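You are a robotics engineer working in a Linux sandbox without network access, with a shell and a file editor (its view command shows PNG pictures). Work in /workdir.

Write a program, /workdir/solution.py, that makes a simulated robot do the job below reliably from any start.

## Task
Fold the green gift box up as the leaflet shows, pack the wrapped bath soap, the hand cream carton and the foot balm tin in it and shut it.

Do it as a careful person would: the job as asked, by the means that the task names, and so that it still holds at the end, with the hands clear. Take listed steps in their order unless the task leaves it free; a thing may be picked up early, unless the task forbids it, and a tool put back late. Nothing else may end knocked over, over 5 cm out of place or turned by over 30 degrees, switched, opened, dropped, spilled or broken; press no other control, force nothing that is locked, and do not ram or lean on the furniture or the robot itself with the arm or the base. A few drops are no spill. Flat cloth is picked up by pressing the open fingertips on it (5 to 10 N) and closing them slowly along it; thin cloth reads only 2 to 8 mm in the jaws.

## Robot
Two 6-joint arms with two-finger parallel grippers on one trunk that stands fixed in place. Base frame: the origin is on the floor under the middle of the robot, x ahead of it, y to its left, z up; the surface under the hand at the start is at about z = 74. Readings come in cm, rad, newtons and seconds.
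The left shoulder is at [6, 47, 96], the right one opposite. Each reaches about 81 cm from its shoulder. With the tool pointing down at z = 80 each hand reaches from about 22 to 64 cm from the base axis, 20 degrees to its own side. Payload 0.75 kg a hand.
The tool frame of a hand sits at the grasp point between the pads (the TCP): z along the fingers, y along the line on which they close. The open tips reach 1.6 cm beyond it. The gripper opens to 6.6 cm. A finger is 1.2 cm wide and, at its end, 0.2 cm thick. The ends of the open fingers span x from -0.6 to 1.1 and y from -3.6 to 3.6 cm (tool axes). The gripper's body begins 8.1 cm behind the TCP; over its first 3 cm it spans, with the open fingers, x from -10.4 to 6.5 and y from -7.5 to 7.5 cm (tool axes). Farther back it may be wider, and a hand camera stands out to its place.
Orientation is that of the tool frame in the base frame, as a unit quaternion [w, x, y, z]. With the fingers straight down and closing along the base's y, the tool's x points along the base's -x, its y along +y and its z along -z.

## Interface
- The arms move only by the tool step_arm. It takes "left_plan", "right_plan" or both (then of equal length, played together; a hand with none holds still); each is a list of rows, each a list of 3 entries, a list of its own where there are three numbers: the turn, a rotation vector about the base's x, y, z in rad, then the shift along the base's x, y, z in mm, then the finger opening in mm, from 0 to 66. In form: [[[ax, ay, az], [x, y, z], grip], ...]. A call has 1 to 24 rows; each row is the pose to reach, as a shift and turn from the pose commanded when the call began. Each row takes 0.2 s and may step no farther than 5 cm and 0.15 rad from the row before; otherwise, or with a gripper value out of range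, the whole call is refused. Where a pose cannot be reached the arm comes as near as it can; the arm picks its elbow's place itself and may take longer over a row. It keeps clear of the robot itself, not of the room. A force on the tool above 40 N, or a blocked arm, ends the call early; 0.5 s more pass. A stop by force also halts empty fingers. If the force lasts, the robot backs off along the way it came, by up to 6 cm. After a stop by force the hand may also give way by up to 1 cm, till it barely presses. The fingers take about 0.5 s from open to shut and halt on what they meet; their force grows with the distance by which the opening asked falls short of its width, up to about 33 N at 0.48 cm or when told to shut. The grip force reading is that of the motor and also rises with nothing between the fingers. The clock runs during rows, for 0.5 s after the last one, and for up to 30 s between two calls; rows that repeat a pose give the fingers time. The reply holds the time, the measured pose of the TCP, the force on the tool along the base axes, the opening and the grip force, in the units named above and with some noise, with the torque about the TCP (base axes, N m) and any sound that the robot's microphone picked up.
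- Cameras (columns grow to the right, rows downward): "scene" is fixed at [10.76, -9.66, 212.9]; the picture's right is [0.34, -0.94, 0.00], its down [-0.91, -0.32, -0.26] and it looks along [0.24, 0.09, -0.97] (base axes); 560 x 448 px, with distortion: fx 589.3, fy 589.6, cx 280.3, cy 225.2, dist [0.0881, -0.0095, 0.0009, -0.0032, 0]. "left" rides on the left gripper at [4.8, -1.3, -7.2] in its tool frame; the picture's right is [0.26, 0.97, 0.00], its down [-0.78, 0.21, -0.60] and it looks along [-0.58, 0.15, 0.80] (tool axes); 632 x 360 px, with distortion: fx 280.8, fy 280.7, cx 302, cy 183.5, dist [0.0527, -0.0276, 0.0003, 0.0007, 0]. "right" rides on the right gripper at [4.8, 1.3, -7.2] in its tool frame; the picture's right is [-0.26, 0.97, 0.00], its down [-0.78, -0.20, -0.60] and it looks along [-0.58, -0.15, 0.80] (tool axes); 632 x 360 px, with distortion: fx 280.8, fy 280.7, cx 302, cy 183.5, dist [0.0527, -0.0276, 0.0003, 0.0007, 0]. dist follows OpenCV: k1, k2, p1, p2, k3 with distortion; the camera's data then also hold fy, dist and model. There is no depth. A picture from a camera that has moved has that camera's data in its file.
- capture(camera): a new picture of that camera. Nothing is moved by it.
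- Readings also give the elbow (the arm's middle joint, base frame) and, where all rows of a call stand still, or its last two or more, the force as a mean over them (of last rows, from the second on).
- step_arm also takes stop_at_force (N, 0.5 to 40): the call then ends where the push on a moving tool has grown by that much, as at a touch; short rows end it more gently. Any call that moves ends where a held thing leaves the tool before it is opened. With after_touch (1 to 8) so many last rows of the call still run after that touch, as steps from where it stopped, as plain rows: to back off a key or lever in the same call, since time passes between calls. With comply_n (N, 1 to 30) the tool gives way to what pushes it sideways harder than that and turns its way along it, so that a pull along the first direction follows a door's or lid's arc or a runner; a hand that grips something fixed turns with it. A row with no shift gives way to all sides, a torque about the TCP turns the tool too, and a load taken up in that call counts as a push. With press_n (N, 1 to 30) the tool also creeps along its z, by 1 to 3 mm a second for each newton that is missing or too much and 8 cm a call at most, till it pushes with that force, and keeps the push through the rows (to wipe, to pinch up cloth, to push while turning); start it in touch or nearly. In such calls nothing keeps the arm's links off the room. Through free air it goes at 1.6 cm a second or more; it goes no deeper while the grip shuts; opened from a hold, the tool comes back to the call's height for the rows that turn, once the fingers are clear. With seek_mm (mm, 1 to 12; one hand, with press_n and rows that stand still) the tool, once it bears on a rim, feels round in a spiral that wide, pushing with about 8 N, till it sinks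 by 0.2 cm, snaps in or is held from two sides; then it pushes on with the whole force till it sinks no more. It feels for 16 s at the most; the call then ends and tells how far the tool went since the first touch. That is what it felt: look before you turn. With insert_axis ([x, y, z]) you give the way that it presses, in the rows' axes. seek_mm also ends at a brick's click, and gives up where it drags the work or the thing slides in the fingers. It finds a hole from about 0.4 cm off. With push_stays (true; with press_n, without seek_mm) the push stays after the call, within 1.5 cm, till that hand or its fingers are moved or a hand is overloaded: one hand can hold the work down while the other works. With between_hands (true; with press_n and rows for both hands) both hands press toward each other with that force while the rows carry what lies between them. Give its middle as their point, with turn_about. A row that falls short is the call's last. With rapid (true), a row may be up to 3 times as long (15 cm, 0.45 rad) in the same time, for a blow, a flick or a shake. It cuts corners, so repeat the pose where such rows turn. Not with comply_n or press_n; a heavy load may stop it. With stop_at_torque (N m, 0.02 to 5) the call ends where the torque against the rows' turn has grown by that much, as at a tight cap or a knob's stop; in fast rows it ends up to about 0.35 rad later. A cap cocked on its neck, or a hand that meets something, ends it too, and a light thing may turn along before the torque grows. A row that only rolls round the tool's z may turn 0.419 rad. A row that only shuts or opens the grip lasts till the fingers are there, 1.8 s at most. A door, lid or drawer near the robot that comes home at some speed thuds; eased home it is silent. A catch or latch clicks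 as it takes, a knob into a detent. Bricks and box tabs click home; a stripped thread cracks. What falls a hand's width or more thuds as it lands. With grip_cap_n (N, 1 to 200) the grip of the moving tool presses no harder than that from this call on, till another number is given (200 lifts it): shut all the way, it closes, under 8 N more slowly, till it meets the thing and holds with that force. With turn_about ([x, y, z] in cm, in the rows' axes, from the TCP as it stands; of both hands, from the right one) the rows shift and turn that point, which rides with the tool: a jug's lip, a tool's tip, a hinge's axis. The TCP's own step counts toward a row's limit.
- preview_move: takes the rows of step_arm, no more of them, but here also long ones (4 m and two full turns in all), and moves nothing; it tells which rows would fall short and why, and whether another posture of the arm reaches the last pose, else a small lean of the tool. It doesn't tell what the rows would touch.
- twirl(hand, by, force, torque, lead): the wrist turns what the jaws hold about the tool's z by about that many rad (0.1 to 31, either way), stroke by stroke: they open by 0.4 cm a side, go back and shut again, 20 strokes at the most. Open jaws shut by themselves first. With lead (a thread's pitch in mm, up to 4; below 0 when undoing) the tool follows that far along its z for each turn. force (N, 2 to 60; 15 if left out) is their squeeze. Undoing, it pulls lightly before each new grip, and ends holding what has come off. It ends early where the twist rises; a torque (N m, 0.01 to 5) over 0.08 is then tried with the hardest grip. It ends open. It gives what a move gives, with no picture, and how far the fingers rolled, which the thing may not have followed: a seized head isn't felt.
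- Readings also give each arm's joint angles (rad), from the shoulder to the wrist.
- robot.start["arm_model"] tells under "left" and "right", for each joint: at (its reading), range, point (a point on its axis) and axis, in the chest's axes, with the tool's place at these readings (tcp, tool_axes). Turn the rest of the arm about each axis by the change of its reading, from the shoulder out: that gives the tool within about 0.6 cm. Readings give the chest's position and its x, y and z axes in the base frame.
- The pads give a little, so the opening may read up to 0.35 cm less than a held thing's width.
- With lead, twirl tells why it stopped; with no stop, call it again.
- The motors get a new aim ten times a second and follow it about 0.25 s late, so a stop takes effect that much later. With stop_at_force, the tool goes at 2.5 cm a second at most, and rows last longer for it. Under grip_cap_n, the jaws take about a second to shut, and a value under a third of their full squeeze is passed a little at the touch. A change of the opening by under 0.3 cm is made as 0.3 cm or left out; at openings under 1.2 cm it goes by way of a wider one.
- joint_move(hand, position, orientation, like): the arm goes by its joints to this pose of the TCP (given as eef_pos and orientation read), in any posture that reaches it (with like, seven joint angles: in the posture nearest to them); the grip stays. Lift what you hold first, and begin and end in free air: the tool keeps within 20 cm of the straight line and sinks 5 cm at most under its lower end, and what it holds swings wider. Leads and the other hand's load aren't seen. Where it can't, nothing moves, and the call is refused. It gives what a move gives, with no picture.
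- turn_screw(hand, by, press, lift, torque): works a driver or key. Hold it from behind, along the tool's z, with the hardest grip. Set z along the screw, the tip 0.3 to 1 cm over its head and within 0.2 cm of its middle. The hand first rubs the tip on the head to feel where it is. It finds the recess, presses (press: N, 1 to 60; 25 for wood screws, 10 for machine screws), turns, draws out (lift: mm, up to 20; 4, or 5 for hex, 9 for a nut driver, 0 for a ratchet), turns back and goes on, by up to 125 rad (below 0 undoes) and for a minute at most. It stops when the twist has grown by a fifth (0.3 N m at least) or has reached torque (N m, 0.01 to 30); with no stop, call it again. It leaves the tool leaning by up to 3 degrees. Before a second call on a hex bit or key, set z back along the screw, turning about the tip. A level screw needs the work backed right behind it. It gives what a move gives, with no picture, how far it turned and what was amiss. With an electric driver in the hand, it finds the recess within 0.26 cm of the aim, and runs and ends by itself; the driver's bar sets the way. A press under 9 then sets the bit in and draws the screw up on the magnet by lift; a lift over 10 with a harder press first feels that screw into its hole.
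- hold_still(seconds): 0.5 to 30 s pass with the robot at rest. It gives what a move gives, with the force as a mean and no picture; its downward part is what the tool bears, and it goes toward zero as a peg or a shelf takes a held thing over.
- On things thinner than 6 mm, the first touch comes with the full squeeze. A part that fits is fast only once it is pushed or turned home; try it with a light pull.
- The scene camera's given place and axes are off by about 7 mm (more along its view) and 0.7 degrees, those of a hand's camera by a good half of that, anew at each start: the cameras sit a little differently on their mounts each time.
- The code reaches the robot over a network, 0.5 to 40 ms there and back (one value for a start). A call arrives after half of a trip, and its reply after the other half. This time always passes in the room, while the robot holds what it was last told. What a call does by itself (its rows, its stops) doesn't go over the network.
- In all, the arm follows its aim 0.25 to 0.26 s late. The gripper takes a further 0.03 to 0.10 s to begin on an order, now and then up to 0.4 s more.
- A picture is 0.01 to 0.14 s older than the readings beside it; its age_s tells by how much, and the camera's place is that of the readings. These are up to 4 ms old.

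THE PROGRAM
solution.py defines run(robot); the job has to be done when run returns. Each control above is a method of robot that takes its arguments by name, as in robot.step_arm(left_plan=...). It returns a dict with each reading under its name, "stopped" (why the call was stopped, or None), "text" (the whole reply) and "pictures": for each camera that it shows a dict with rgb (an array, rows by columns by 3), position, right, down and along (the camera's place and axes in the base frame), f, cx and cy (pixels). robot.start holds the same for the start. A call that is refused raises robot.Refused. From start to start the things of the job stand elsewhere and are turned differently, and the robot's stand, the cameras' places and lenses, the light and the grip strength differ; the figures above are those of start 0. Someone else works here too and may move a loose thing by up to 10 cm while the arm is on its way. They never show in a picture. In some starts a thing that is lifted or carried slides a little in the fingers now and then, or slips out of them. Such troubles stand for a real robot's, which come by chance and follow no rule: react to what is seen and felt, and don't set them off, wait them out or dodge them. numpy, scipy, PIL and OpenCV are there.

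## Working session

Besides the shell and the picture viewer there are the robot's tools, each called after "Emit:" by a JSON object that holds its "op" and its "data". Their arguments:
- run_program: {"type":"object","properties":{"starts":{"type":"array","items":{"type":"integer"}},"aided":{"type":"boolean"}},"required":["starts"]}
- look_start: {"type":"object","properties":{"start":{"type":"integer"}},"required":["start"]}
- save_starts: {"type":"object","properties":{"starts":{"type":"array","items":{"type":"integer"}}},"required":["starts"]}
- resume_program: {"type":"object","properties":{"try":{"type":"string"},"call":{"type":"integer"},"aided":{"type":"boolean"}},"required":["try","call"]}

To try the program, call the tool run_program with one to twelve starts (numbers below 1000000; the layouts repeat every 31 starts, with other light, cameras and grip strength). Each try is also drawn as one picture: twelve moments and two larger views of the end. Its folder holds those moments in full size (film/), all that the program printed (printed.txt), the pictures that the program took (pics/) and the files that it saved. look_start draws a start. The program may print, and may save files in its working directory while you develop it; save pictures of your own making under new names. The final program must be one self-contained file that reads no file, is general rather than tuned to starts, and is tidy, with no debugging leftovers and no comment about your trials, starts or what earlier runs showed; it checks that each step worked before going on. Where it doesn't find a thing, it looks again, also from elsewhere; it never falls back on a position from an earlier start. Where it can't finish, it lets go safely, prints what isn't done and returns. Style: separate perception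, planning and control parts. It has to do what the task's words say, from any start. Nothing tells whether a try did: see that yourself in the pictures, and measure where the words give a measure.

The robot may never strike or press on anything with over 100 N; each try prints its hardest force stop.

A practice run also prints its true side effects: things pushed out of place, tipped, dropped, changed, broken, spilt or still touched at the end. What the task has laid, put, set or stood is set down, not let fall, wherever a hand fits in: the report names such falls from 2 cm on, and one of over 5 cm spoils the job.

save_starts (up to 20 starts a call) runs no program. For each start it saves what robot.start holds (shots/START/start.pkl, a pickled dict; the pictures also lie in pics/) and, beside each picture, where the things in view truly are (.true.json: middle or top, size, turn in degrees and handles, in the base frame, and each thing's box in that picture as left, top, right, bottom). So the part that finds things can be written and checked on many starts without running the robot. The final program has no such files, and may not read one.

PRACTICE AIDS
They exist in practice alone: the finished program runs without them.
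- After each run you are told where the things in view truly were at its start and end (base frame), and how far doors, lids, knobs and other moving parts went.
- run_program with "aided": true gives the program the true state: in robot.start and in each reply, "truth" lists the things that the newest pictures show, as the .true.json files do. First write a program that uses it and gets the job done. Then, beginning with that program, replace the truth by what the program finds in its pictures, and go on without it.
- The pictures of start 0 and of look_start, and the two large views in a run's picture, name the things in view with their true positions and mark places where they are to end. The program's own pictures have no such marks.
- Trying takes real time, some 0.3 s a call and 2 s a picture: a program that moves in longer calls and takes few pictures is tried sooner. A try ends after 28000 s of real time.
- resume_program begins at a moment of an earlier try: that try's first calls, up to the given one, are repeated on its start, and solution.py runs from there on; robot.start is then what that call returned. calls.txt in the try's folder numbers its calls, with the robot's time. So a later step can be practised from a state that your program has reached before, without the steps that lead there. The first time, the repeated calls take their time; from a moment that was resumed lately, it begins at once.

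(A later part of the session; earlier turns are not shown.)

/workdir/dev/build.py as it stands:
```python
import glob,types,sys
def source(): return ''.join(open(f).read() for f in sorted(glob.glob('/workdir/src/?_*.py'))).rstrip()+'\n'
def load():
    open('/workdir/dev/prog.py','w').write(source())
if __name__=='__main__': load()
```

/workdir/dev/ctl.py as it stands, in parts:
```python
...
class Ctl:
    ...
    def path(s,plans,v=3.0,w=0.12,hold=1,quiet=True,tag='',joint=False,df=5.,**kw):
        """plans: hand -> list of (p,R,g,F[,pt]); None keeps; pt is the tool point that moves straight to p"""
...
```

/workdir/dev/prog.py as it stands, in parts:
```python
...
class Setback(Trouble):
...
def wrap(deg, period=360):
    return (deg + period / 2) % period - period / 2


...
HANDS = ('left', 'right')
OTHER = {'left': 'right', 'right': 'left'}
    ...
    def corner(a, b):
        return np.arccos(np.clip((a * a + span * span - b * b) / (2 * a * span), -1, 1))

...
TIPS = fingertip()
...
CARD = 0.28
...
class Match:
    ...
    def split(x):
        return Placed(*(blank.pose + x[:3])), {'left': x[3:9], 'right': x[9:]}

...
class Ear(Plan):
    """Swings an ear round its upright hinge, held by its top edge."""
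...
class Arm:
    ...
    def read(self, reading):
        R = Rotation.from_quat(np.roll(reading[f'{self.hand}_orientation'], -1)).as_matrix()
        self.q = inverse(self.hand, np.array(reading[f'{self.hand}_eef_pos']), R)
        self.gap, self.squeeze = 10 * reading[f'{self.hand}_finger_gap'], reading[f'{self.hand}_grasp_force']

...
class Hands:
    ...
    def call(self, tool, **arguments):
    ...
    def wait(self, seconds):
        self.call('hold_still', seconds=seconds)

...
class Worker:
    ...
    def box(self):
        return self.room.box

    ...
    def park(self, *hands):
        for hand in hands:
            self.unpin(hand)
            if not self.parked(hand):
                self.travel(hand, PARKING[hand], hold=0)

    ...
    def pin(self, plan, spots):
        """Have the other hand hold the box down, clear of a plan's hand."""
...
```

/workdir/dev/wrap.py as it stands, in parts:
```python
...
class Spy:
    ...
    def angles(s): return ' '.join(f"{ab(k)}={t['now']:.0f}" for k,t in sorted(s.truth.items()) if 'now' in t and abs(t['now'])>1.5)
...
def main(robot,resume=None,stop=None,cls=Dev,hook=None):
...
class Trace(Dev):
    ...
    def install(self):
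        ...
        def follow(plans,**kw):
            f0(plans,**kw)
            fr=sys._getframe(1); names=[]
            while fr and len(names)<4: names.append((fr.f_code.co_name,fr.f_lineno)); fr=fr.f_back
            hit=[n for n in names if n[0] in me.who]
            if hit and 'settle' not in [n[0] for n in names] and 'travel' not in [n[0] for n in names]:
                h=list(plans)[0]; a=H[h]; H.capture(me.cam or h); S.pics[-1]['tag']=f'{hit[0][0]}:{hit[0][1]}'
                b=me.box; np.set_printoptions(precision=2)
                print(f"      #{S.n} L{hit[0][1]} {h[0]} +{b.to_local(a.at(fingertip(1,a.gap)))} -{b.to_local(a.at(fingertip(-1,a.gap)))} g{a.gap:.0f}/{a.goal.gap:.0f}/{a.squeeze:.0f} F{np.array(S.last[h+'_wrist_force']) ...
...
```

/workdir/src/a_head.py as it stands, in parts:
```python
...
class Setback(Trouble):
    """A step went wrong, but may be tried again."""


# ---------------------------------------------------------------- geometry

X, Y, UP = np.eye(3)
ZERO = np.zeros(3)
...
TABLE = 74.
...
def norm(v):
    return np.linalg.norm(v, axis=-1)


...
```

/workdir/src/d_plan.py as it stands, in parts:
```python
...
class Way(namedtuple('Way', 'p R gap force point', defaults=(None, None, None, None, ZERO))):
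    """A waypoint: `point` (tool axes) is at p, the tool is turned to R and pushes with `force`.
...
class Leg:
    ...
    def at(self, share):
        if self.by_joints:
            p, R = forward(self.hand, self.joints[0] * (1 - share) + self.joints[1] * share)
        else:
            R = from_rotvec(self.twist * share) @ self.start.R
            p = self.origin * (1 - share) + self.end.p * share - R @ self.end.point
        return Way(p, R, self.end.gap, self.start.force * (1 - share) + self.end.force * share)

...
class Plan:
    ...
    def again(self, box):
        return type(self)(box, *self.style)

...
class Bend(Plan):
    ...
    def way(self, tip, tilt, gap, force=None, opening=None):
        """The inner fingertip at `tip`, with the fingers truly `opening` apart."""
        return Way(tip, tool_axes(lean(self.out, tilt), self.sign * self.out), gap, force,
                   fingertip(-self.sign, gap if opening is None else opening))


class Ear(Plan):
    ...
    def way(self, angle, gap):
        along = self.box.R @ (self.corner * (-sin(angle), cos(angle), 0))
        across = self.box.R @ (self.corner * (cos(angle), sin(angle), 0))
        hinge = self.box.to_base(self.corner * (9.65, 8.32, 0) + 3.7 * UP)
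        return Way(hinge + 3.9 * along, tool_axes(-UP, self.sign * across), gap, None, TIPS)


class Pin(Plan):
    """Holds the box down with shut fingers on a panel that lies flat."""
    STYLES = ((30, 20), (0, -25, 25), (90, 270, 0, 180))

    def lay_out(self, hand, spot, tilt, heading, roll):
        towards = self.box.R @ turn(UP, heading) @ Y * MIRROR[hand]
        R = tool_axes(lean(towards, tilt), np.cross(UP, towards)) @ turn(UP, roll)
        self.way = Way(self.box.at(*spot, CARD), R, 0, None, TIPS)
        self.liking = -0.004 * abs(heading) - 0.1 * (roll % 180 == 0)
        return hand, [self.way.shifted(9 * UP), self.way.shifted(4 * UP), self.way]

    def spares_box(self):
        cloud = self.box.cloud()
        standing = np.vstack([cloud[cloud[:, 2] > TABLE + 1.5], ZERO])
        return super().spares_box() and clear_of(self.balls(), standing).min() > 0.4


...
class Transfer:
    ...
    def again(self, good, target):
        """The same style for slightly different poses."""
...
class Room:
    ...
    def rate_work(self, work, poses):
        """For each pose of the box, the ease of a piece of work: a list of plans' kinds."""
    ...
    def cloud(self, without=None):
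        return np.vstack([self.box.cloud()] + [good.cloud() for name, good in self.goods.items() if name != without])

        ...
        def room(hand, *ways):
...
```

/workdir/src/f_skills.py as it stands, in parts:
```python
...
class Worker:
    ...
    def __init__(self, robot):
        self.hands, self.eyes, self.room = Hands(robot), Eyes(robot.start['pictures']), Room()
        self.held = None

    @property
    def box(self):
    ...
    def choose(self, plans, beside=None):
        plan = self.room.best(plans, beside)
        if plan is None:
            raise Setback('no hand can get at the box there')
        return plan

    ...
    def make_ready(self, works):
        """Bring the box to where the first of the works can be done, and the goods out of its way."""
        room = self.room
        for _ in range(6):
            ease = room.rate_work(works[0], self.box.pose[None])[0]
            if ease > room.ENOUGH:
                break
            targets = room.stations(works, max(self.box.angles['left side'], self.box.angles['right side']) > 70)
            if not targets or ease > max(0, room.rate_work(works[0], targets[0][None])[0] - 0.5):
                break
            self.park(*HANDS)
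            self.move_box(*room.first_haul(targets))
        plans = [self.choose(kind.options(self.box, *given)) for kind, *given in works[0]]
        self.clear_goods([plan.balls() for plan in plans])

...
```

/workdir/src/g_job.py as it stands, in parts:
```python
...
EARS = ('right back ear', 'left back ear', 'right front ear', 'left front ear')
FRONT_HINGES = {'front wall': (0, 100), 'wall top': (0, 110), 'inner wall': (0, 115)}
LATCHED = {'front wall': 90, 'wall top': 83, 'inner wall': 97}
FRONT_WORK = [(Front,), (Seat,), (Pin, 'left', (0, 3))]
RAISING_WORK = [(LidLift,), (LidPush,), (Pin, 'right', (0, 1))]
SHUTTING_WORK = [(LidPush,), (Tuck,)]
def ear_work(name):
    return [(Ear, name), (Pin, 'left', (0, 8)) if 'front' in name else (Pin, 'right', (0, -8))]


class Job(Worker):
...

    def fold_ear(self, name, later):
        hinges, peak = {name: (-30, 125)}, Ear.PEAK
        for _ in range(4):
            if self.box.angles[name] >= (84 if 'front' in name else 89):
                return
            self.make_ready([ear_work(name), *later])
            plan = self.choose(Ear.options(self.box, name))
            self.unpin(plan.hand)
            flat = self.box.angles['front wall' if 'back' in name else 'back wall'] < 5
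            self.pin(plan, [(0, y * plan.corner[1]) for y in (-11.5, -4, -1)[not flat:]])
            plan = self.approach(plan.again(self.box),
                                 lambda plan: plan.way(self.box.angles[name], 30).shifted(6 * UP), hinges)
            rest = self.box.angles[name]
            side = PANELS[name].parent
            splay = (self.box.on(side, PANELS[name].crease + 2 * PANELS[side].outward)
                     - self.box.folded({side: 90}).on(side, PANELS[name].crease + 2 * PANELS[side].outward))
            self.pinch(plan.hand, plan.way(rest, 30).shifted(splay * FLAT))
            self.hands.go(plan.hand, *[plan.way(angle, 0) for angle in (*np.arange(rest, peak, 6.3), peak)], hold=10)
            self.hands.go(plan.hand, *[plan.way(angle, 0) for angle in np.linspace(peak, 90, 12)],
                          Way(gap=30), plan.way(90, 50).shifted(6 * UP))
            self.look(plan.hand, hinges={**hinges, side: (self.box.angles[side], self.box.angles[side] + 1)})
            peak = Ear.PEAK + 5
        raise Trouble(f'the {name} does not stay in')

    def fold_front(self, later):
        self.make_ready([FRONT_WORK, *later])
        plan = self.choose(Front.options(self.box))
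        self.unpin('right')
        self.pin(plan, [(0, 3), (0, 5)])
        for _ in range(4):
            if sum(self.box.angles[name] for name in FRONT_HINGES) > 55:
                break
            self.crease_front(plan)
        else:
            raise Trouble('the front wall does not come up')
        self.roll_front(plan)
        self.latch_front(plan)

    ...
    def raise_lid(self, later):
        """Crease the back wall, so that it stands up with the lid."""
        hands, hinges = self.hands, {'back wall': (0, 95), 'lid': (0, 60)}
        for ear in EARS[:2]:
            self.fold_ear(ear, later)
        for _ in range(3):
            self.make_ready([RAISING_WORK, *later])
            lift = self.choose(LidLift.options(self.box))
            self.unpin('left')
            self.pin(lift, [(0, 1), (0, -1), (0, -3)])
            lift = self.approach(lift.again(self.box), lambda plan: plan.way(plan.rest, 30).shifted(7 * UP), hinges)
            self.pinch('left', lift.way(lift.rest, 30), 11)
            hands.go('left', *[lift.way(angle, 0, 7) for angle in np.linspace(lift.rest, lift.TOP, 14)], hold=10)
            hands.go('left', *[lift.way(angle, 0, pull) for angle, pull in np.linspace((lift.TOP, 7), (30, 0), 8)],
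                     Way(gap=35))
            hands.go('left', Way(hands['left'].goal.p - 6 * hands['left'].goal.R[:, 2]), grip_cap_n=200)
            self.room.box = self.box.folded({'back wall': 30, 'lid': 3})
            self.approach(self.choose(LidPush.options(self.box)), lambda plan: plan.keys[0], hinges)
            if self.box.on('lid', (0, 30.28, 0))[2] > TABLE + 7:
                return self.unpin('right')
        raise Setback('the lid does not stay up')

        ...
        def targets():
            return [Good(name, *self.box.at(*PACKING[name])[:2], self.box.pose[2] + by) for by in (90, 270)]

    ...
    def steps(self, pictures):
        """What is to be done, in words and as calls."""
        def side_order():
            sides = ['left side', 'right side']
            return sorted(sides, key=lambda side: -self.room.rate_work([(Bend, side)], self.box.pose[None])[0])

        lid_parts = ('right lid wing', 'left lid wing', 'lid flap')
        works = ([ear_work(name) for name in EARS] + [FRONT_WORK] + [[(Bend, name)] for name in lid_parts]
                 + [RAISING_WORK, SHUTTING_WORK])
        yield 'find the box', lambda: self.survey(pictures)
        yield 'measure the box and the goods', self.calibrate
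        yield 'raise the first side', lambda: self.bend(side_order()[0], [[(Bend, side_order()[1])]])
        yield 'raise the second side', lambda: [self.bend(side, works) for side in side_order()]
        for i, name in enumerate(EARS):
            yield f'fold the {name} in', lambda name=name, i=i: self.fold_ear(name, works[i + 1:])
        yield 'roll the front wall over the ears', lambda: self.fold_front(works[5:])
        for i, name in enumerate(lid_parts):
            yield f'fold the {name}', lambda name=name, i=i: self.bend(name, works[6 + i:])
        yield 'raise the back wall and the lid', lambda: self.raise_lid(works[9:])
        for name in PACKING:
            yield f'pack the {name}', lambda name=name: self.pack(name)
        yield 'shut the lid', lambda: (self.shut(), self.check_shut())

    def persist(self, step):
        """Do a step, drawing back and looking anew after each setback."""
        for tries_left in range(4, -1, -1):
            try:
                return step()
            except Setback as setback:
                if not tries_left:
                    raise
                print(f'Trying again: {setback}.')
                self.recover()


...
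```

Emit:
{"op": "resume_program", "data": {"try": "071_start26", "call": 470, "aided": true}}

```text
start 26: the program ran to its end; ended at 878 s after 44 calls; force stops 0; side effects: none; picture: runs/073_start26/film.png
truly, at the start (base frame, cm): green gift box middle [43.5, 16.5, 74.1], turned 0.0 degrees; wrapped bath soap middle [48.9, -17.0, 75.1], turned -152.0 degrees; green gift box inside top [43.5, 16.7, 74.3], turned 0.0 degrees; hand cream carton middle [35.0, -32.4, 75.1], turned 73.0 degrees; foot balm tin middle [38.2, -21.6, 75.1], turned 2.0 degrees; green gift box left front ear middle [31.2, 5.3, 74.1], turned to -0.0 degrees (shut 90.0, open 0.0); green gift box left side middle [31.2, 16.6, 74.1], turned to 0.0 degrees (shut 90.0, open 0.0); green gift box front wall middle [43.5, 5.2, 74.1], turned to -0.0 degrees (shut 90.0, open 0.0); green gift box wall top middle [43.4, 2.2, 74.1], turned to -0.0 degrees (shut 90.0, open 0.0); green gift box inner wall middle [43.4, -0.8, 74.1], turned to -0.0 degrees (shut 90.0, open 0.0); green gift box left back ear middle [31.3, 27.9, 74.1], turned to 0.0 degrees (shut 90.0, open 0.0); green gift box back wall middle [43.6, 27.8, 74.1], turned to -0.0 degrees (shut 90.0, open 0.0); green gift box right front ear middle [55.8, 5.1, 74.1], turned to -0.0 degrees (shut 90.0, open 0.0); green gift box right side middle [55.9, 16.4, 74.1], turned to 0.0 degrees (shut 90.0, open 0.0); green gift box right back ear middle [55.9, 27.7, 74.1], turned to 0.0 degrees (shut 90.0, open 0.0); green gift box left lid wing middle [32.5, 39.1, 74.1], turned to 0.0 degrees (shut 90.0, open 0.0)
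truly, at the end (base frame, cm): green gift box middle [35.2, 2.3, 74.1], turned -8.0 degrees; wrapped bath soap middle [44.9, -37.7, 75.1], turned -179.0 degrees; green gift box inside top [35.3, 2.4, 74.3], turned -8.0 degrees; foot balm tin middle [59.1, -37.5, 75.1], turned -99.0 degrees; green gift box wall top middle [34.0, -6.0, 79.5], turned to 88.0 degrees (shut 90.0, open 0.0); green gift box right back ear middle [43.0, 9.4, 76.8], turned to 91.9 degrees (shut 90.0, open 0.0); green gift box inner wall middle [34.1, -5.6, 76.9], turned to 91.3 degrees (shut 90.0, open 0.0); green gift box front wall middle [34.0, -6.3, 76.8], turned to 89.5 degrees (shut 90.0, open 0.0); green gift box right side middle [44.8, 0.9, 76.8], turned to 90.5 degrees (shut 90.0, open 0.0); green gift box left side middle [25.6, 3.7, 76.8], turned to 89.1 degrees (shut 90.0, open 0.0); green gift box right front ear middle [40.7, -6.9, 76.8], turned to 89.6 degrees (shut 90.0, open 0.0); green gift box back wall middle [36.9, 13.5, 74.1], turned to -0.0 degrees (shut 90.0, open 0.0); green gift box left back ear middle [29.8, 12.2, 76.8], turned to 75.3 degrees (shut 90.0, open 0.0); green gift box right lid wing middle [47.5, 23.2, 76.2], turned to 92.2 degrees (shut 90.0, open 0.0); green gift box lid middle [38.4, 24.2, 74.1], turned to -0.0 degrees (shut 90.0, open 0.0); green gift box left lid wing middle [29.4, 25.8, 76.2], turned to 90.7 degrees (shut 90.0, open 0.0)
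truly, parts that move: green gift box left front ear turns from 90 (shut) to 0 (open) degrees: -0 at the start, -0 to -0 on the way, -0 at the end; green gift box left side turns from 90 (shut) to 0 (open) degrees: 0 at the start, 0 to 89.1 on the way, 89.1 at the end; green gift box front wall turns from 90 (shut) to 0 (open) degrees: -0 at the start, -0 to 89.5 on the way, 89.5 at the end; green gift box wall top turns from 90 (shut) to 0 (open) degrees: -0 at the start, -0 to 88 on the way, 88 at the end; green gift box inner wall turns from 90 (shut) to 0 (open) degrees: -0 at the start, -0 to 91.3 on the way, 91.3 at the end; green gift box left back ear turns from 90 (shut) to 0 (open) degrees: 0 at the start, 0 to 75.3 on the way, 75.3 at the end; green gift box back wall turns from 90 (shut) to 0 (open) degrees: -0 at the start, -0 to 0.1 on the way, -0 at the end; green gift box right front ear turns from 90 (shut) to 0 (open) degrees: -0 at the start, -0 to 89.6 on the way, 89.6 at the end
  #472 hook l [35.9  1.8 -9.3] e[ 0.7 -0.5 -0.9] lbe=77/75 rbe=82/84 trim[ 0.1  0.  -0. ]0.4 w0.001
  plan Ear ('right back ear', 1) 4.5 
  plan Pin ('right', (0, np.float64(-1.0)), 30, 0, 180) 6.7 2.8
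  #475 approach r [36.   1.8 -9.2] e[ 0.8 -0.5 -0.8]  trim[ 0. -0.  0.]0.0 w0.005
      #482 L1946 r +[-0.1  -0.83  0.64] -[-0.1  -0.83  0.64] g0/0/19 F[ 1  2 18] T[35.2   2.3  -8.37] bw=0 l=-0 lf=77
  #485 approach l [35.9  1.7 -9.4] e[ 0.7 -0.6 -1. ] rbe=83/84 trim[0.2 0.  0.2]0.4 w0.001
      #487 L1946 l +[ 6.13 10.46  3.62] -[5.72 7.39 3.6 ] g31/30/0 F[1 0 2] T[35.2  2.3 -8.4] bw=0 l=-0 lf=77
      #491 L1946 l +[6.3  8.88 3.63] -[6.28 8.66 3.63] g2/0/25 F[-1  1  1] T[35.2  2.3 -8.4] bw=0 l=-0 lf=77
      #493 L1946 l +[8.   5.28 3.59] -[8.27 5.18 3.58] g3/0/25 F[-9 10  5] T[35.2   2.3  -8.11] bw=0 l=-0 lf=77
      #495 L1946 l +[ 5.74 10.78  9.85] -[5.75 5.78 9.88] g50/50/0 F[ 0  0 -4] T[35.2   2.3  -8.19] bw=0 l=-0 lf=77
  #497 fold_ear l [36.2  1.8 -8.5] e[ 1.  -0.5 -0.3] rbe=88/88 rs=90/90 trim[0.3 0.1 0.1]0.4 w0.001
  plan Ear ('right back ear', 1) 4.4 
  #500 approach l [36.3  1.7 -8.2] e[ 1.1 -0.6 -0. ] rbe=88/88 trim[0.3 0.1 0.2]0.4 w0.000
      #502 L1946 l +[ 5.67 10.08  3.75] -[5.56 7.09 3.74] g30/30/0 F[0 0 1] T[35.2   2.3  -8.23] bw=0 l=-0 lf=77
      #506 L1946 l +[5.72 8.5  3.67] -[5.71 8.28 3.67] g2/0/24 F[-2  3  0] T[35.2   2.3  -8.21] bw=0 l=-0 lf=77
      #508 L1946 l +[7.95 4.67 3.69] -[8.26 4.59 3.69] g3/0/25 F[-11  12   5] T[35.2   2.3  -8.22] bw=0 l=-0 lf=77
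      #511 L1946 l +[ 5.54 10.85  9.6 ] -[5.54 5.85 9.59] g50/50/0 F[ 0  0 -2] T[35.2   2.3  -8.34] bw=0 l=-0 lf=77
  #513 fold_ear l [36.3  1.7 -8.3] e[ 1.1 -0.6  0.1] rbe=92/92 rs=92/90 trim[0.3 0.1 0.1]0.6 w0.000
  plan Ear ('left back ear', 1) 2.7 
FAILED Setback('no hand can get at the box there')
#514 [34s] fw=90 iw=91 lbe=75 lfe=90 llw=91 ls=89 lf=77 rbe=92 rfe=90 rlw=92 rs=90 wt=88
```

```bash
cd /workdir && python3 - <<'E'
p='src/g_job.py'; s=open(p).read()
s=s.replace("""    def fold_ear(self, name, later):
        hinges, peak = {name: (-30, 125)}, Ear.PEAK
        for _ in range(4):
            if self.box.angles[name] >= (84 if 'front' in name else 89):
                return
""","""    def fold_ear(self, name, later, least):
        hinges, peak = {name: (-30, 125)}, Ear.PEAK
        for _ in range(4):
            if self.box.angles[name] >= least:
                return
""")
s=s.replace("""            flat = self.box.angles['front wall' if 'back' in name else 'back wall'] < 5
            self.pin(plan, [(0, y * plan.corner[1]) for y in (-11.5, -4, -1)[not flat:]])""","""            if self.box.angles['front wall' if 'back' in name else 'back wall'] < 15:
                self.pin(plan, [(0, y * plan.corner[1]) for y in (-11.5, -4, -1)])
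            else:
                self.park(OTHER[plan.hand])""")
s=s.replace("self.fold_ear(ear, later)","self.fold_ear(ear, later, 86)")
s=s.replace("lambda name=name, i=i: self.fold_ear(name, works[i + 1:])","lambda name=name, i=i: self.fold_ear(name, works[i + 1:], EAR_LEAST[i])")
s=s.replace("FRONT_HINGES = {","EAR_LEAST = (88, 88, 84, 84)\nFRONT_HINGES = {")
open(p,'w').write(s)
p='dev/wrap.py'; s=open(p).read()
s=s.replace("hit=[n for n in names if n[0] in me.who]","hit=[n for n in names[:2] if n[0] in me.who]")
open(p,'w').write(s)
E
python3 dev/build.py
```

```text
(no output)
```

Emit:
{"op": "resume_program", "data": {"try": "071_start26", "call": 470, "aided": true}}

```text
start 26: the program ran to its end; ended at 885 s after 39 calls; force stops 0; side effects: none; picture: runs/074_start26/film.png
truly, at the start (base frame, cm): green gift box middle [43.5, 16.5, 74.1], turned 0.0 degrees; wrapped bath soap middle [48.9, -17.0, 75.1], turned -152.0 degrees; green gift box inside top [43.5, 16.7, 74.3], turned 0.0 degrees; hand cream carton middle [35.0, -32.4, 75.1], turned 73.0 degrees; foot balm tin middle [38.2, -21.6, 75.1], turned 2.0 degrees; green gift box left front ear middle [31.2, 5.3, 74.1], turned to -0.0 degrees (shut 90.0, open 0.0); green gift box left side middle [31.2, 16.6, 74.1], turned to 0.0 degrees (shut 90.0, open 0.0); green gift box front wall middle [43.5, 5.2, 74.1], turned to -0.0 degrees (shut 90.0, open 0.0); green gift box wall top middle [43.4, 2.2, 74.1], turned to -0.0 degrees (shut 90.0, open 0.0); green gift box inner wall middle [43.4, -0.8, 74.1], turned to -0.0 degrees (shut 90.0, open 0.0); green gift box left back ear middle [31.3, 27.9, 74.1], turned to 0.0 degrees (shut 90.0, open 0.0); green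 gift box back wall middle [43.6, 27.8, 74.1], turned to -0.0 degrees (shut 90.0, open 0.0); green gift box right front ear middle [55.8, 5.1, 74.1], turned to -0.0 degrees (shut 90.0, open 0.0); green gift box right side middle [55.9, 16.4, 74.1], turned to 0.0 degrees (shut 90.0, open 0.0); green gift box right back ear middle [55.9, 27.7, 74.1], turned to 0.0 degrees (shut 90.0, open 0.0); green gift box left lid wing middle [32.5, 39.1, 74.1], turned to 0.0 degrees (shut 90.0, open 0.0)
truly, at the end (base frame, cm): green gift box middle [30.5, -3.5, 74.2], turned -32.0 degrees; wrapped bath soap middle [44.9, -37.7, 75.1], turned -179.0 degrees; green gift box inside top [30.6, -3.4, 74.3], turned -32.0 degrees; hand cream carton middle [31.1, -41.8, 75.1], turned -1.0 degrees; foot balm tin middle [59.1, -37.5, 75.1], turned -99.0 degrees; green gift box left back ear middle [29.1, 7.1, 76.9], turned to 91.2 degrees (shut 90.0, open 0.0); green gift box left side middle [22.2, 1.6, 76.8], turned to 89.0 degrees (shut 90.0, open 0.0); green gift box back wall middle [36.4, 6.1, 74.2], turned to -0.0 degrees (shut 90.0, open 0.0); green gift box right back ear middle [40.7, 0.1, 76.8], turned to 86.6 degrees (shut 90.0, open 0.0); green gift box left lid wing middle [34.5, 20.4, 76.2], turned to 90.7 degrees (shut 90.0, open 0.0); green gift box lid middle [42.1, 15.3, 74.1], turned to 0.0 degrees (shut 90.0, open 0.0); green gift box wall top middle [26.1, -10.6, 79.5], turned to 88.0 degrees (shut 90.0, open 0.0); green gift box inner wall middle [26.3, -10.3, 76.9], turned to 91.2 degrees (shut 90.0, open 0.0); green gift box right side middle [38.7, -8.6, 76.8], turned to 89.1 degrees (shut 90.0, open 0.0); green gift box front wall middle [25.9, -10.9, 76.8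], turned to 89.5 degrees (shut 90.0, open 0.0); green gift box right lid wing middle [50.1, 10.8, 76.2], turned to 92.2 degrees (shut 90.0, open 0.0)
truly, parts that move: green gift box left front ear turns from 90 (shut) to 0 (open) degrees: -0 at the start, -0 to -0 on the way, -0 at the end; green gift box left side turns from 90 (shut) to 0 (open) degrees: 0 at the start, 0 to 89.1 on the way, 89 at the end; green gift box front wall turns from 90 (shut) to 0 (open) degrees: -0 at the start, -0 to 89.5 on the way, 89.5 at the end; green gift box wall top turns from 90 (shut) to 0 (open) degrees: -0 at the start, -0 to 88 on the way, 88 at the end; green gift box inner wall turns from 90 (shut) to 0 (open) degrees: -0 at the start, -0 to 91.2 on the way, 91.2 at the end; green gift box left back ear turns from 90 (shut) to 0 (open) degrees: 0 at the start, 0 to 159 on the way, 91.2 at the end; green gift box back wall turns from 90 (shut) to 0 (open) degrees: -0 at the start, -0.2 to 2.3 on the way, -0 at the end; green gift box right front ear turns from 90 (shut) to 0 (open) degrees: -0 at the start, -0 to 89.6 on the way, 89.6 at the end
  #472 hook l [35.9  1.8 -9.3] e[ 0.7 -0.5 -0.9] lbe=77/75 rbe=82/84 trim[ 0.1  0.  -0. ]0.4 w0.001
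  plan Ear ('right back ear', 1) 4.5 
  #475 approach l [35.9  1.8 -9.4] e[ 0.7 -0.5 -1. ] rbe=83/84 trim[0.3 0.  0.1]0.3 w0.001
  #483 fold_ear l [36.7  0.2 -1.3] e[ 1.  -0.5 -0.1] rbe=87/87 rs=89/89 trim[0.3 0.1 0.2]0.3 w0.000
  plan Ear ('left back ear', 1) 1.8 
  #486 approach l [36.8  0.2 -1.3] e[ 1.1 -0.5 -0. ] lbe=76/75 trim[0.4 0.1 0.1]0.2 w0.000
  #496 fold_ear l [ 31.6  -3.7 -31.4] e[ 0.9 -0.5 -0.1] lbe=69/68 ls=89/89 trim[ 0.2  0.1 -0. ]0.5 w0.000
  plan Ear ('left back ear', 1) 1.0 
  #499 approach l [ 31.6  -3.7 -31.4] e[ 0.9 -0.5 -0.1] lbe=69/68 trim[0.3 0.  0.1]0.4 w0.000
  #509 fold_ear l [ 31.4  -4.  -31.9] e[ 0.9 -0.5 -0.2] lbe=91/91 ls=89/89 trim[0.4 0.  0.2]0.2 w0.000
  plan LidLift (1, -45) 2.1 
FAILED Setback('no hand can get at the box there')
#509 [33s] fw=90 iw=91 lbe=91 lfe=90 llw=91 ls=89 lf=76 rbe=87 rfe=90 rlw=92 rs=89 wt=88
```

```bash
cd /workdir && python3 - <<'E'
p='src/d_plan.py'; s=open(p).read()
s=s.replace('"""Holds the box down with shut fingers on a panel that lies flat."""','"""Holds the box down with shut fingers on a level face of it."""')
s=s.replace("self.way = Way(self.box.at(*spot, CARD), R, 0, None, TIPS)\n        self.liking = -0.004","self.way = Way(self.box.at(*spot), R, 0, None, TIPS)\n        self.liking = -0.1 * spot[2] - 0.004")
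s=s.replace("cloud[cloud[:, 2] > TABLE + 1.5]","cloud[cloud[:, 2] > self.way.p[2] + 1.2]")
open(p,'w').write(s)
p='src/g_job.py'; s=open(p).read()
s=s.replace("""            if self.box.angles['front wall' if 'back' in name else 'back wall'] < 15:
                self.pin(plan, [(0, y * plan.corner[1]) for y in (-11.5, -4, -1)])
            else:
                self.park(OTHER[plan.hand])""","""            flat = self.box.angles['front wall' if 'back' in name else 'back wall'] < 15
            self.pin(plan, [(0, -y * plan.corner[1], CARD) for y in (11.5, 4, 1)] if flat else [WALL_TOP])""")
s=s.replace("FRONT_WORK = [(Front,), (Seat,), (Pin, 'left', (0, 3))]","WALL_TOP = (0, -8.35, 5.6)\nFRONT_WORK = [(Front,), (Seat,), (Pin, 'left', (0, 3, CARD))]")
s=s.replace("(Pin, 'right', (0, 1))]","(Pin, 'right', (0, 0, CARD))]")
s=s.replace("(Pin, 'left', (0, 8)) if 'front' in name else (Pin, 'right', (0, -8))]","(Pin, 'left', (0, 8, CARD)) if 'front' in name else (Pin, 'right', (0, -8, CARD))]")
s=s.replace("self.pin(plan, [(0, 3), (0, 5)])","self.pin(plan, [(0, y, CARD) for y in (2, 3.5, 5, 11.5)])")
s=s.replace("self.pin(lift, [(0, 1), (0, -1), (0, -3)])","self.pin(lift, [(0, 1, CARD), (0, -1, CARD), (0, -3, CARD)])")
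s=s.replace("""                print(f'Trying again: {setback}.')
""","""                print(f'Trying again: {setback}.')
                self.cramped = isinstance(setback, Cramped)
""")
open(p,'w').write(s)
p='src/a_head.py'; s=open(p).read()
s=s.replace('''    """A step went wrong, but may be tried again."""
''','''    """A step went wrong, but may be tried again."""


class Cramped(Setback):
    """The hands have no room for a step where the box now stands."""
''')
open(p,'w').write(s)
p='src/f_skills.py'; s=open(p).read()
s=s.replace("        self.held = None\n\n    @property","        self.held, self.cramped = None, False\n\n    @property")
s=s.replace("raise Setback('no hand can get at the box there')","raise Cramped('no hand can get at the box there')")
s=s.replace("""            if ease > room.ENOUGH:
                break
""","""            if ease > room.ENOUGH and not self.cramped:
                break
""")
s=s.replace("""            if not targets or ease > max(0, room.rate_work(works[0], targets[0][None])[0] - 0.5):
                break
""","""            if self.cramped:
                self.cramped, targets = False, [t for t in targets if norm(t - self.box.pose) > 4]
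            elif targets and ease > max(0, room.rate_work(works[0], targets[0][None])[0] - 0.5):
                break
            if not targets:
                break
""")
open(p,'w').write(s)
E
python3 dev/build.py
cat > solution.py <<'E'
import sys; sys.path.insert(0,'/workdir/dev')
from wrap import *
class T(Trace):
    who=('raise_lid','shut'); cam='scene'; show=['back wall','lid','lid flap']
    def raise_lid(s,later): s.install(); super().raise_lid(later)
def run(robot): main(robot,cls=T)
E
```

```text
(no output)
```

Emit:
{"op": "run_program", "data": {"starts": [26], "aided": true}}

```text
start 26: the program ran to its end; ended at 546 s after 318 calls; force stops 2, the hardest at 41 N; side effects: gb box back is still touched; picture: runs/075_start26/film.png
truly, at the start (base frame, cm): green gift box middle [43.5, 16.5, 74.1], turned 0.0 degrees; wrapped bath soap middle [48.9, -17.0, 75.1], turned -152.0 degrees; green gift box inside top [43.5, 16.7, 74.3], turned 0.0 degrees; hand cream carton middle [35.0, -32.4, 75.1], turned 73.0 degrees; foot balm tin middle [38.2, -21.6, 75.1], turned 2.0 degrees; green gift box left front ear middle [31.2, 5.3, 74.1], turned to -0.0 degrees (shut 90.0, open 0.0); green gift box left side middle [31.2, 16.6, 74.1], turned to 0.0 degrees (shut 90.0, open 0.0); green gift box front wall middle [43.5, 5.2, 74.1], turned to -0.0 degrees (shut 90.0, open 0.0); green gift box wall top middle [43.4, 2.2, 74.1], turned to -0.0 degrees (shut 90.0, open 0.0); green gift box inner wall middle [43.4, -0.8, 74.1], turned to -0.0 degrees (shut 90.0, open 0.0); green gift box left back ear middle [31.3, 27.9, 74.1], turned to 0.0 degrees (shut 90.0, open 0.0); green gift box back wall middle [43.6, 27.8, 74.1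], turned to -0.0 degrees (shut 90.0, open 0.0); green gift box right front ear middle [55.8, 5.1, 74.1], turned to -0.0 degrees (shut 90.0, open 0.0); green gift box right side middle [55.9, 16.4, 74.1], turned to 0.0 degrees (shut 90.0, open 0.0); green gift box right back ear middle [55.9, 27.7, 74.1], turned to 0.0 degrees (shut 90.0, open 0.0); green gift box left lid wing middle [32.5, 39.1, 74.1], turned to 0.0 degrees (shut 90.0, open 0.0)
truly, at the end (base frame, cm): green gift box middle [39.9, 3.6, 74.1], turned -9.0 degrees; wrapped bath soap middle [45.2, -37.6, 75.1], turned -180.0 degrees; green gift box inside top [39.9, 3.8, 74.3], turned -9.0 degrees; hand cream carton middle [35.0, -32.4, 75.1], turned 73.0 degrees; foot balm tin middle [59.1, -37.3, 75.1], turned -98.0 degrees; green gift box back wall middle [41.6, 14.8, 74.1], turned to 0.0 degrees (shut 90.0, open 0.0); green gift box right back ear middle [48.2, 10.8, 77.2], turned to 89.0 degrees (shut 90.0, open 0.0); green gift box left back ear middle [34.2, 13.0, 77.1], turned to 88.5 degrees (shut 90.0, open 0.0); green gift box left front ear middle [27.5, -5.7, 76.7], turned to -17.2 degrees (shut 90.0, open 0.0); green gift box lid middle [43.3, 25.4, 74.1], turned to 0.0 degrees (shut 90.0, open 0.0); green gift box right lid wing middle [54.5, 24.0, 74.2], turned to 0.5 degrees (shut 90.0, open 0.0); green gift box left side middle [30.1, 5.1, 76.8], turned to 84.1 degrees (shut 90.0, open 0.0); green gift box front wall middle [38.1, -7.6, 74.2], turned to -0.0 degrees (shut 90.0, open 0.0); green gift box wall top middle [37.7, -10.6, 74.2], turned to 0.5 degrees (shut 90.0, open 0.0); green gift box left lid wing middle [32.2, 27.5, 74.2], turned to 0.6 degrees (shut 90.0, open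 0.0); green gift box right side middle [49.8, 2.0, 76.8], turned to 81.9 degrees (shut 90.0, open 0.0)
truly, parts that move: green gift box left front ear turns from 90 (shut) to 0 (open) degrees: -0 at the start, -41.9 to -0 on the way, -17.2 at the end; green gift box left side turns from 90 (shut) to 0 (open) degrees: 0 at the start, 0 to 150.6 on the way, 84.1 at the end; green gift box front wall turns from 90 (shut) to 0 (open) degrees: -0 at the start, -0.1 to 0.7 on the way, -0 at the end; green gift box wall top turns from 90 (shut) to 0 (open) degrees: -0 at the start, -0.1 to 0.5 on the way, 0.5 at the end; green gift box inner wall turns from 90 (shut) to 0 (open) degrees: -0 at the start, -0.1 to -0 on the way, 0 at the end; green gift box left back ear turns from 90 (shut) to 0 (open) degrees: 0 at the start, -41.9 to 159.7 on the way, 88.5 at the end; green gift box back wall turns from 90 (shut) to 0 (open) degrees: -0 at the start, -0.5 to 0.3 on the way, 0 at the end; green gift box right front ear turns from 90 (shut) to 0 (open) degrees: -0 at the start, -21.1 to 158.5 on the way, 87.7 at the end
 0.2 0.1]0.4 w0.000
  #249 approach r [ 39.7   0.1 -10. ] e[ 0.9 -0.5 -0.5] rfe=-5/-6 trim[0.  0.  0.1]0.9 w0.000
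  #257 fold_ear r [ 39.7   0.1 -10. ] e[ 0.9 -0.5 -0.2] rfe=90/88 rs=82/82 trim[-0.1 -0.   0.1]0.7 w0.002
== 7 #257 fold the left front ear in [223s] lbe=89 lfe=-17 ls=84 rbe=89 rfe=88 rs=82
  plan Ear ('left front ear', -1) 2.5 
    !258 ['right hand out of reach, approached as far as the arm can: row 14 (row 14: joint 6 at its end (1 is at the sho']
Trying again: a move was stopped: out of reach.
  plan Ear ('left front ear', -1) 2.5 
  plan Pin ('left', (0, np.float64(11.5), 0.28), 30, 0, 270) 13.3 4.4
  #267 approach l [38.9  2.4 -9.6] e[ 0.9 -0.5 -0.3]  trim[ 0.1  0.1 -0.1]0.3 w0.000
  #270 approach l [38.9  2.4 -9.7] e[ 0.9 -0.5 -0.3]  trim[ 0.1  0.  -0.1]0.2 w0.000
    !276 ['stopped in row 5 (left hand): the force on the tool passed its limit at 41 N (the readings are from after the ']
Trying again: a move was stopped: stopped in row 5 (left hand): the force on the tool passed its limit at 41 N (the readings are from after the stop); the commanded pose is now the measured one.
  plan Ear ('left front ear', -1) 1.7 
  plan Pin ('left', (0, np.float64(11.5), 0.28), 30, 0, 270) 14.2 4.4
  #282 approach l [40.1  1.6 -9.8] e[ 0.9 -0.6 -0.3]  trim[ 0.1  0.1 -0.1]0.4 w0.000
    !289 ['right hand out of reach, approached as far as the arm can: row 15 (row 15: joint 6 at its end (1 is at the sho']
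Trying again: a move was stopped: out of reach.
  plan Ear ('left front ear', -1) 2.9 
  plan Pin ('left', (0, np.float64(11.5), 0.28), 30, 0, 270) 13.7 4.4
  #298 approach l [39.2  4.1 -9.2] e[ 0.9 -0.6 -0.4]  trim[ 0.1  0.1 -0. ]0.2 w0.000
  #301 approach l [39.2  4.1 -9.2] e[ 0.9 -0.6 -0.4]  trim[ 0.   0.1 -0. ]0.5 w0.000
    !307 ['stopped in row 5 (left hand): the force on the tool passed its limit at 40 N (the readings are from after the ']
Trying again: a move was stopped: stopped in row 5 (left hand): the force on the tool passed its limit at 40 N (the readings are from after the stop); the commanded pose is now the measured one.
  plan Ear ('left front ear', -1) 2.1 
  plan Pin ('left', (0, np.float64(11.5), 0.28), 30, 0, 270) 14.2 4.4
  #313 approach l [40.8  3.  -9.2] e[ 0.9 -0.6 -0.3]  trim[ 0.1  0.1 -0.1]0.4 w0.000
    !318 ['right hand out of reach, approached as far as the arm can: row 15 (row 15: joint 6 at its end (1 is at the sho']
FAILED Setback('a move was stopped: out of reach')
#318 [254s] lbe=88 lfe=-17 ls=84 rbe=89 rfe=88 rs=82
```

```bash
cd /workdir && head -42 runs/075_start26/printed.txt | cut -c1-150; sed -n '257,259p;274,277p' runs/075_start26/calls.txt | cut -c1-300
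```

```text
== 0 #0 find the box [0s] 
== 1 #0 measure the box and the goods [1s] 
  #1 calibrate  [43.7 17.1 -0.2] e[0.2 0.6 0.2]  w0.001
  #29 calibrate  [43.7 17.2 -0.1] e[0.2 0.7 0.4]  w0.001
  #30 goods soap[ 49.7 -17.6  28.4]e[ 0.8 -0.6  0.4] z75.1 t0 tin[ 38.6 -22.4 100.1]e[ 0.4 -0.8 -0. ] z75.1 t0 carton[ 35.5 -33.1  72. ]e[ 0.5 -0.7 -1
  offsets [ 1.6  0.7 -1.4 -2.  -1.8 -1. ] [ 0.7  0.  -0.3 -3.5 -1.4 -1.3] leaflet [68.1 18.5 -1.8] box e [ 1.  -0.6 -0.4]
== 2 #31 raise the first side [28s] 
  plan Bend ('left side', 'left', 1, -3) 3.7 
  #34 approach l [44.5 15.9 -0.9] e[ 1.  -0.6 -0.5] ls=2/0 lbe=3/0 lfe=7/-0 trim[-0.   0.1  0.2]0.3 w0.000
  #45 bend l [44.4 15.9 -1.2] e[ 1.  -0.6 -0.5] ls=8/8 lbe=4/0 lfe=5/-0 trim[0.  0.1 0.2]0.3 w0.000
  #55 bend l [44.5 16.  -1.5] e[ 1.  -0.6 -0.5] ls=26/26 lbe=3/0 lfe=1/-0 trim[0.  0.1 0.1]0.3 w0.000
  #66 bend l [44.4 16.1 -1.9] e[ 0.9 -0.6 -0.5] ls=40/40 lbe=2/0 lfe=1/-0 trim[0.  0.1 0.1]0.3 w0.000
  #77 bend l [44.3 16.2 -1.8] e[ 1.  -0.6 -0.4] ls=76/78 lbe=1/-0 lfe=-1/-0 trim[-0.   0.1  0.1]0.5 w0.000
  #87 bend l [43.5 16.6 -2.6] e[ 1.  -0.6 -0.4] ls=85/85 lbe=-16/-18 lfe=-16/-18 trim[-0.   0.1  0.1]0.3 w0.000
== 3 #87 raise the second side [81s] lbe=-18 lfe=-18 ls=85
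  plan Bend ('right side', 'left', 1, 3) 4.0 
  #91 approach l [43.5 16.6 -2.5] e[ 1.  -0.6 -0.3] rs=-1/0 rbe=-0/0 rfe=-1/0 trim[0.2 0.2 0.1]0.3 w0.001
  #99 bend l [42.2 17.2 -4.1] e[ 0.9 -0.6 -0.5] rs=14/12 rbe=1/0 rfe=-1/0 trim[0.  0.2 0.2]0.3 w0.001
  #110 bend l [42.1 17.4 -4.5] e[ 1.  -0.6 -0.4] rs=32/31 rbe=8/0 rfe=1/0 trim[-0.   0.   0.2]0.3 w0.000
  #121 bend l [41.9 17.5 -4.5] e[ 1.  -0.6 -0.4] rs=46/46 rbe=4/0 rfe=1/0 trim[0.1 0.1 0.1]0.3 w0.000
  #133 bend l [41.9 17.6 -5.3] e[ 1.  -0.6 -0.4] rs=76/77 rbe=0/-0 rfe=-0/-0 trim[0.2 0.  0.1]0.3 w0.000
  #144 bend l [41.9 17.7 -5.8] e[ 1.  -0.6 -0.3] rs=82/82 rbe=-6/-6 rfe=-6/-6 trim[0.1 0.  0.1]0.3 w0.000
== 4 #144 fold the right back ear in [138s] lbe=-17 lfe=-18 ls=84 rbe=-6 rfe=-6 rs=82
  plan Ear ('right back ear', 1) 12.2 
  plan Pin ('right', (0, np.float64(-11.5), 0.28), 30, 0, 90) 6.7 10.1
  #147 approach r [41.8 17.7 -5.9] e[ 0.9 -0.6 -0.4]  trim[-0.3  0.   0.2]0.4 w0.001
  #156 approach l [41.9 17.7 -5.9] e[ 1.  -0.6 -0.4] rbe=-6/-6 trim[-0.  -0.1  0.1]0.2 w0.000
  #166 fold_ear l [41.8 17.7 -6.1] e[ 0.9 -0.6 -0.5] rbe=88/88 rs=80/82 trim[0.  0.  0.1]0.4 w0.000
  plan Ear ('right back ear', 1) 12.2 
  #169 approach l [41.8 17.7 -6.1] e[ 0.9 -0.6 -0.5] rbe=88/88 trim[0.  0.1 0.1]0.3 w0.000
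  #179 fold_ear l [41.5 17.7 -4.9] e[ 0.9 -0.6 -0.5] rbe=89/89 rs=80/82 trim[0.1 0.1 0. ]0.4 w0.000
== 5 #179 fold the left back ear in [169s] lbe=-17 lfe=-17 ls=84 rbe=89 rfe=-6 rs=82
  plan Ear ('left back ear', 1) 7.4 
  #182 approach l [41.5 17.7 -5.1] e[ 0.9 -0.6 -0.7] lbe=-16/-17 trim[0.  0.1 0. ]0.3 w0.000
  #190 fold_ear l [41.5 17.7 -4.9] e[ 0.9 -0.6 -0.5] lbe=88/89 ls=85/85 trim[ 0.1  0.  -0. ]0.2 w0.001
== 6 #190 fold the right front ear in [181s] lbe=89 lfe=-17 ls=85 rbe=89 rfe=-6 rs=82
  move Carry ('left side', 'left', 1, 0, 0) [41.5 17.7 -4.9] -> [ 39.5   0.  -10. ]
  #195 goods soap[ 49.9 -17.1  27.8]e[ 1.  -0.1 -0.2] z75.1 t0
  #210 goods soap[ 46.2 -37.9 179.9]e[ 1.  -0.3 -0.1] z75.1 t0
  #212 goods tin[ 38.8 -21.7  39.6]e[ 0.6 -0.1  0. ] z75.1 t0
  #229 goods tin[ 60.1 -37.7  75.1]e[ 1.  -0.4 -0. ] z75.1 t0
  #232 approach l [41.5 17.6 -4.9] e[ 0.9 -0.7 -0.5]  trim[0.1 0.1 0.2]0.7 w0.000
257 463.9 s capture
258 468.0 s step_arm
259 469.0 s step_arm
274 486.7 s step_arm
275 488.2 s step_arm
276 489.9 s step_arm
277 490.8 s step_arm
```

```bash
cd /workdir && cat > solution.py <<'E'
import sys; sys.path.insert(0,'/workdir/dev')
from wrap import *
def hook(J):
    H=J.hands; S=H.robot; np.set_printoptions(precision=2)
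    def st(t):
        print(t,*[(h[0],np.array(S.last[h+'_eef_pos']),'cmd',H[h].command[0],np.array(S.last[h+'_wrist_force']).round(),np.array(S.last[h+'_joint angles'])[-1]) for h in HANDS])
    H.wait(0.5); st('before')
    q=H['right'].q; print(q)
    sg=np.sign(q[5]); rows=[[[0,0,-0.14*sg*(i+1)],[0,0,2*i],50] for i in range(24)]
    r=H.call('step_arm',right_plan=rows); print(r['stopped'],[l for l in r['text'].split('\n') if 'reach' in l]); st('after')
    H.wait(1); st('wait')
    H.call('step_arm',left_plan=[[[0,0,0],[0,0,0],0]]*2); st('left0')
    H.call('step_arm',right_plan=[[[0,0,0],[0,0,0],50]]*2); st('right0')
    H.call('step_arm',left_plan=[[[0,0,0],[0,0,30],0]]*3); st('left up 3')
def run(robot): main(robot,resume=(75,7),hook=hook)
E
```

```text
(no output)
```

Emit:
{"op": "resume_program", "data": {"try": "075_start26", "call": 257}}

```text
start 26: the program ran to its end; ended at 473 s after 6 calls; force stops 0; side effects: gb box back is still touched; picture: runs/076_start26/film.png
truly, at the start (base frame, cm): green gift box middle [43.5, 16.5, 74.1], turned 0.0 degrees; wrapped bath soap middle [48.9, -17.0, 75.1], turned -152.0 degrees; green gift box inside top [43.5, 16.7, 74.3], turned 0.0 degrees; hand cream carton middle [35.0, -32.4, 75.1], turned 73.0 degrees; foot balm tin middle [38.2, -21.6, 75.1], turned 2.0 degrees; green gift box left front ear middle [31.2, 5.3, 74.1], turned to -0.0 degrees (shut 90.0, open 0.0); green gift box left side middle [31.2, 16.6, 74.1], turned to 0.0 degrees (shut 90.0, open 0.0); green gift box front wall middle [43.5, 5.2, 74.1], turned to -0.0 degrees (shut 90.0, open 0.0); green gift box wall top middle [43.4, 2.2, 74.1], turned to -0.0 degrees (shut 90.0, open 0.0); green gift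 box inner wall middle [43.4, -0.8, 74.1], turned to -0.0 degrees (shut 90.0, open 0.0); green gift box left back ear middle [31.3, 27.9, 74.1], turned to 0.0 degrees (shut 90.0, open 0.0); green gift box back wall middle [43.6, 27.8, 74.1], turned to -0.0 degrees (shut 90.0, open 0.0); green gift box right front ear middle [55.8, 5.1, 74.1], turned to -0.0 degrees (shut 90.0, open 0.0); green gift box right side middle [55.9, 16.4, 74.1], turned to 0.0 degrees (shut 90.0, open 0.0); green gift box right back ear middle [55.9, 27.7, 74.1], turned to 0.0 degrees (shut 90.0, open 0.0); green gift box left lid wing middle [32.5, 39.1, 74.1], turned to 0.0 degrees (shut 90.0, open 0.0)
truly, at the end (base frame, cm): green gift box middle [38.0, 1.5, 74.1], turned -9.0 degrees; wrapped bath soap middle [45.2, -37.6, 75.1], turned -180.0 degrees; green gift box inside top [38.0, 1.6, 74.3], turned -9.0 degrees; hand cream carton middle [35.0, -32.4, 75.1], turned 73.0 degrees; foot balm tin middle [59.1, -37.3, 75.1], turned -98.0 degrees; green gift box back wall middle [39.8, 12.7, 74.1], turned to -0.0 degrees (shut 90.0, open 0.0); green gift box right back ear middle [46.3, 8.6, 77.2], turned to 89.1 degrees (shut 90.0, open 0.0); green gift box left back ear middle [32.4, 10.8, 77.1], turned to 89.0 degrees (shut 90.0, open 0.0); green gift box lid middle [41.5, 23.3, 74.1], turned to 0.0 degrees (shut 90.0, open 0.0); green gift box right front ear middle [43.7, -8.0, 77.2], turned to 88.2 degrees (shut 90.0, open 0.0); green gift box right lid wing middle [52.7, 21.9, 74.2], turned to 0.5 degrees (shut 90.0, open 0.0); green gift box right side middle [47.9, -0.1, 76.8], turned to 82.2 degrees (shut 90.0, open 0.0); green gift box left lid wing middle [30.4, 25.4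, 74.2], turned to 0.1 degrees (shut 90.0, open 0.0); green gift box left side middle [28.2, 3.0, 76.8], turned to 84.2 degrees (shut 90.0, open 0.0); green gift box front wall middle [36.2, -9.7, 74.2], turned to 0.1 degrees (shut 90.0, open 0.0); green gift box wall top middle [35.7, -12.7, 74.2], turned to 0.5 degrees (shut 90.0, open 0.0)
truly, parts that move: green gift box left front ear turns from 90 (shut) to 0 (open) degrees: -0 at the start, -41.9 to -0 on the way, -17.3 at the end; green gift box left side turns from 90 (shut) to 0 (open) degrees: 0 at the start, 0 to 150.6 on the way, 84.2 at the end; green gift box front wall turns from 90 (shut) to 0 (open) degrees: -0 at the start, -0.1 to 0.7 on the way, 0.1 at the end; green gift box wall top turns from 90 (shut) to 0 (open) degrees: -0 at the start, -0.1 to 0.5 on the way, 0.5 at the end; green gift box inner wall turns from 90 (shut) to 0 (open) degrees: -0 at the start, -0.1 to -0 on the way, 0 at the end; green gift box left back ear turns from 90 (shut) to 0 (open) degrees: 0 at the start, -41.9 to 159.7 on the way, 89 at the end; green gift box back wall turns from 90 (shut) to 0 (open) degrees: -0 at the start, -0.5 to 0.3 on the way, -0 at the end; green gift box right front ear turns from 90 (shut) to 0 (open) degrees: -0 at the start, -21.1 to 158.5 on the way, 88.2 at the end
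before ('l', array([41.89, 12.9 , 76.05]), 'cmd', array([41.13, 13.8 , 74.02]), array([-1.,  1., 26.]), np.float64(-0.166)) ('r', array([43.44, -9.39, 84.91]), 'cmd', array([43.91, -9.09, 87.87]), array([ 0., -1., -2.]), np.float64(0.958))
[0.76 0.76 1.11 0.08 1.3  0.96]
    !259 ['right hand out of reach, approached as far as the arm can: row 15 (row 15: joint 6 at its end (1 is at the sho']
None ['right hand out of reach, approached as far as the arm can: row 15 (row 15: joint 6 at its end (1 is at the shoulder); short by 0.2 cm and 0.07 rad)']
after ('l', array([41.89, 12.9 , 76.05]), 'cmd', array([41.13, 13.8 , 74.02]), array([-2.,  1., 26.]), np.float64(-0.166)) ('r', array([43.73, -9.7 , 88.2 ]), 'cmd', array([43.91, -9.09, 87.87]), array([ 0., -1., -1.]), np.float64(3.051))
wait ('l', array([41.89, 12.9 , 76.05]), 'cmd', array([41.13, 13.8 , 74.02]), array([-1.,  1., 26.]), np.float64(-0.166)) ('r', array([43.74, -9.68, 88.24]), 'cmd', array([43.91, -9.09, 87.87]), array([ 2., -1., -1.]), np.float64(3.051))
left0 ('l', array([41.89, 12.9 , 76.05]), 'cmd', array([41.13, 13.8 , 74.02]), array([-2.,  2., 27.]), np.float64(-0.166)) ('r', array([43.77, -9.65, 88.26]), 'cmd', array([43.91, -9.09, 87.87]), array([ 0.,  0., -1.]), np.float64(3.051))
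right0 ('l', array([41.89, 12.9 , 76.05]), 'cmd', array([41.13, 13.8 , 74.02]), array([-2.,  1., 26.]), np.float64(-0.166)) ('r', array([43.78, -9.64, 88.28]), 'cmd', array([43.91, -9.09, 87.87]), array([ 0., -1., -1.]), np.float64(3.051))
left up 3 ('l', array([40.81, 13.91, 76.07]), 'cmd', array([41.13, 13.8 , 74.02]), array([ 4., -3.,  2.]), np.float64(-0.115)) ('r', array([43.79, -9.62, 88.3 ]), 'cmd', array([43.91, -9.09, 87.87]), array([ 0.,  0., -1.]), np.float64(3.051))
#263 [3s] lbe=89 lfe=-17 ls=84 rbe=89 rfe=88 rs=82
```

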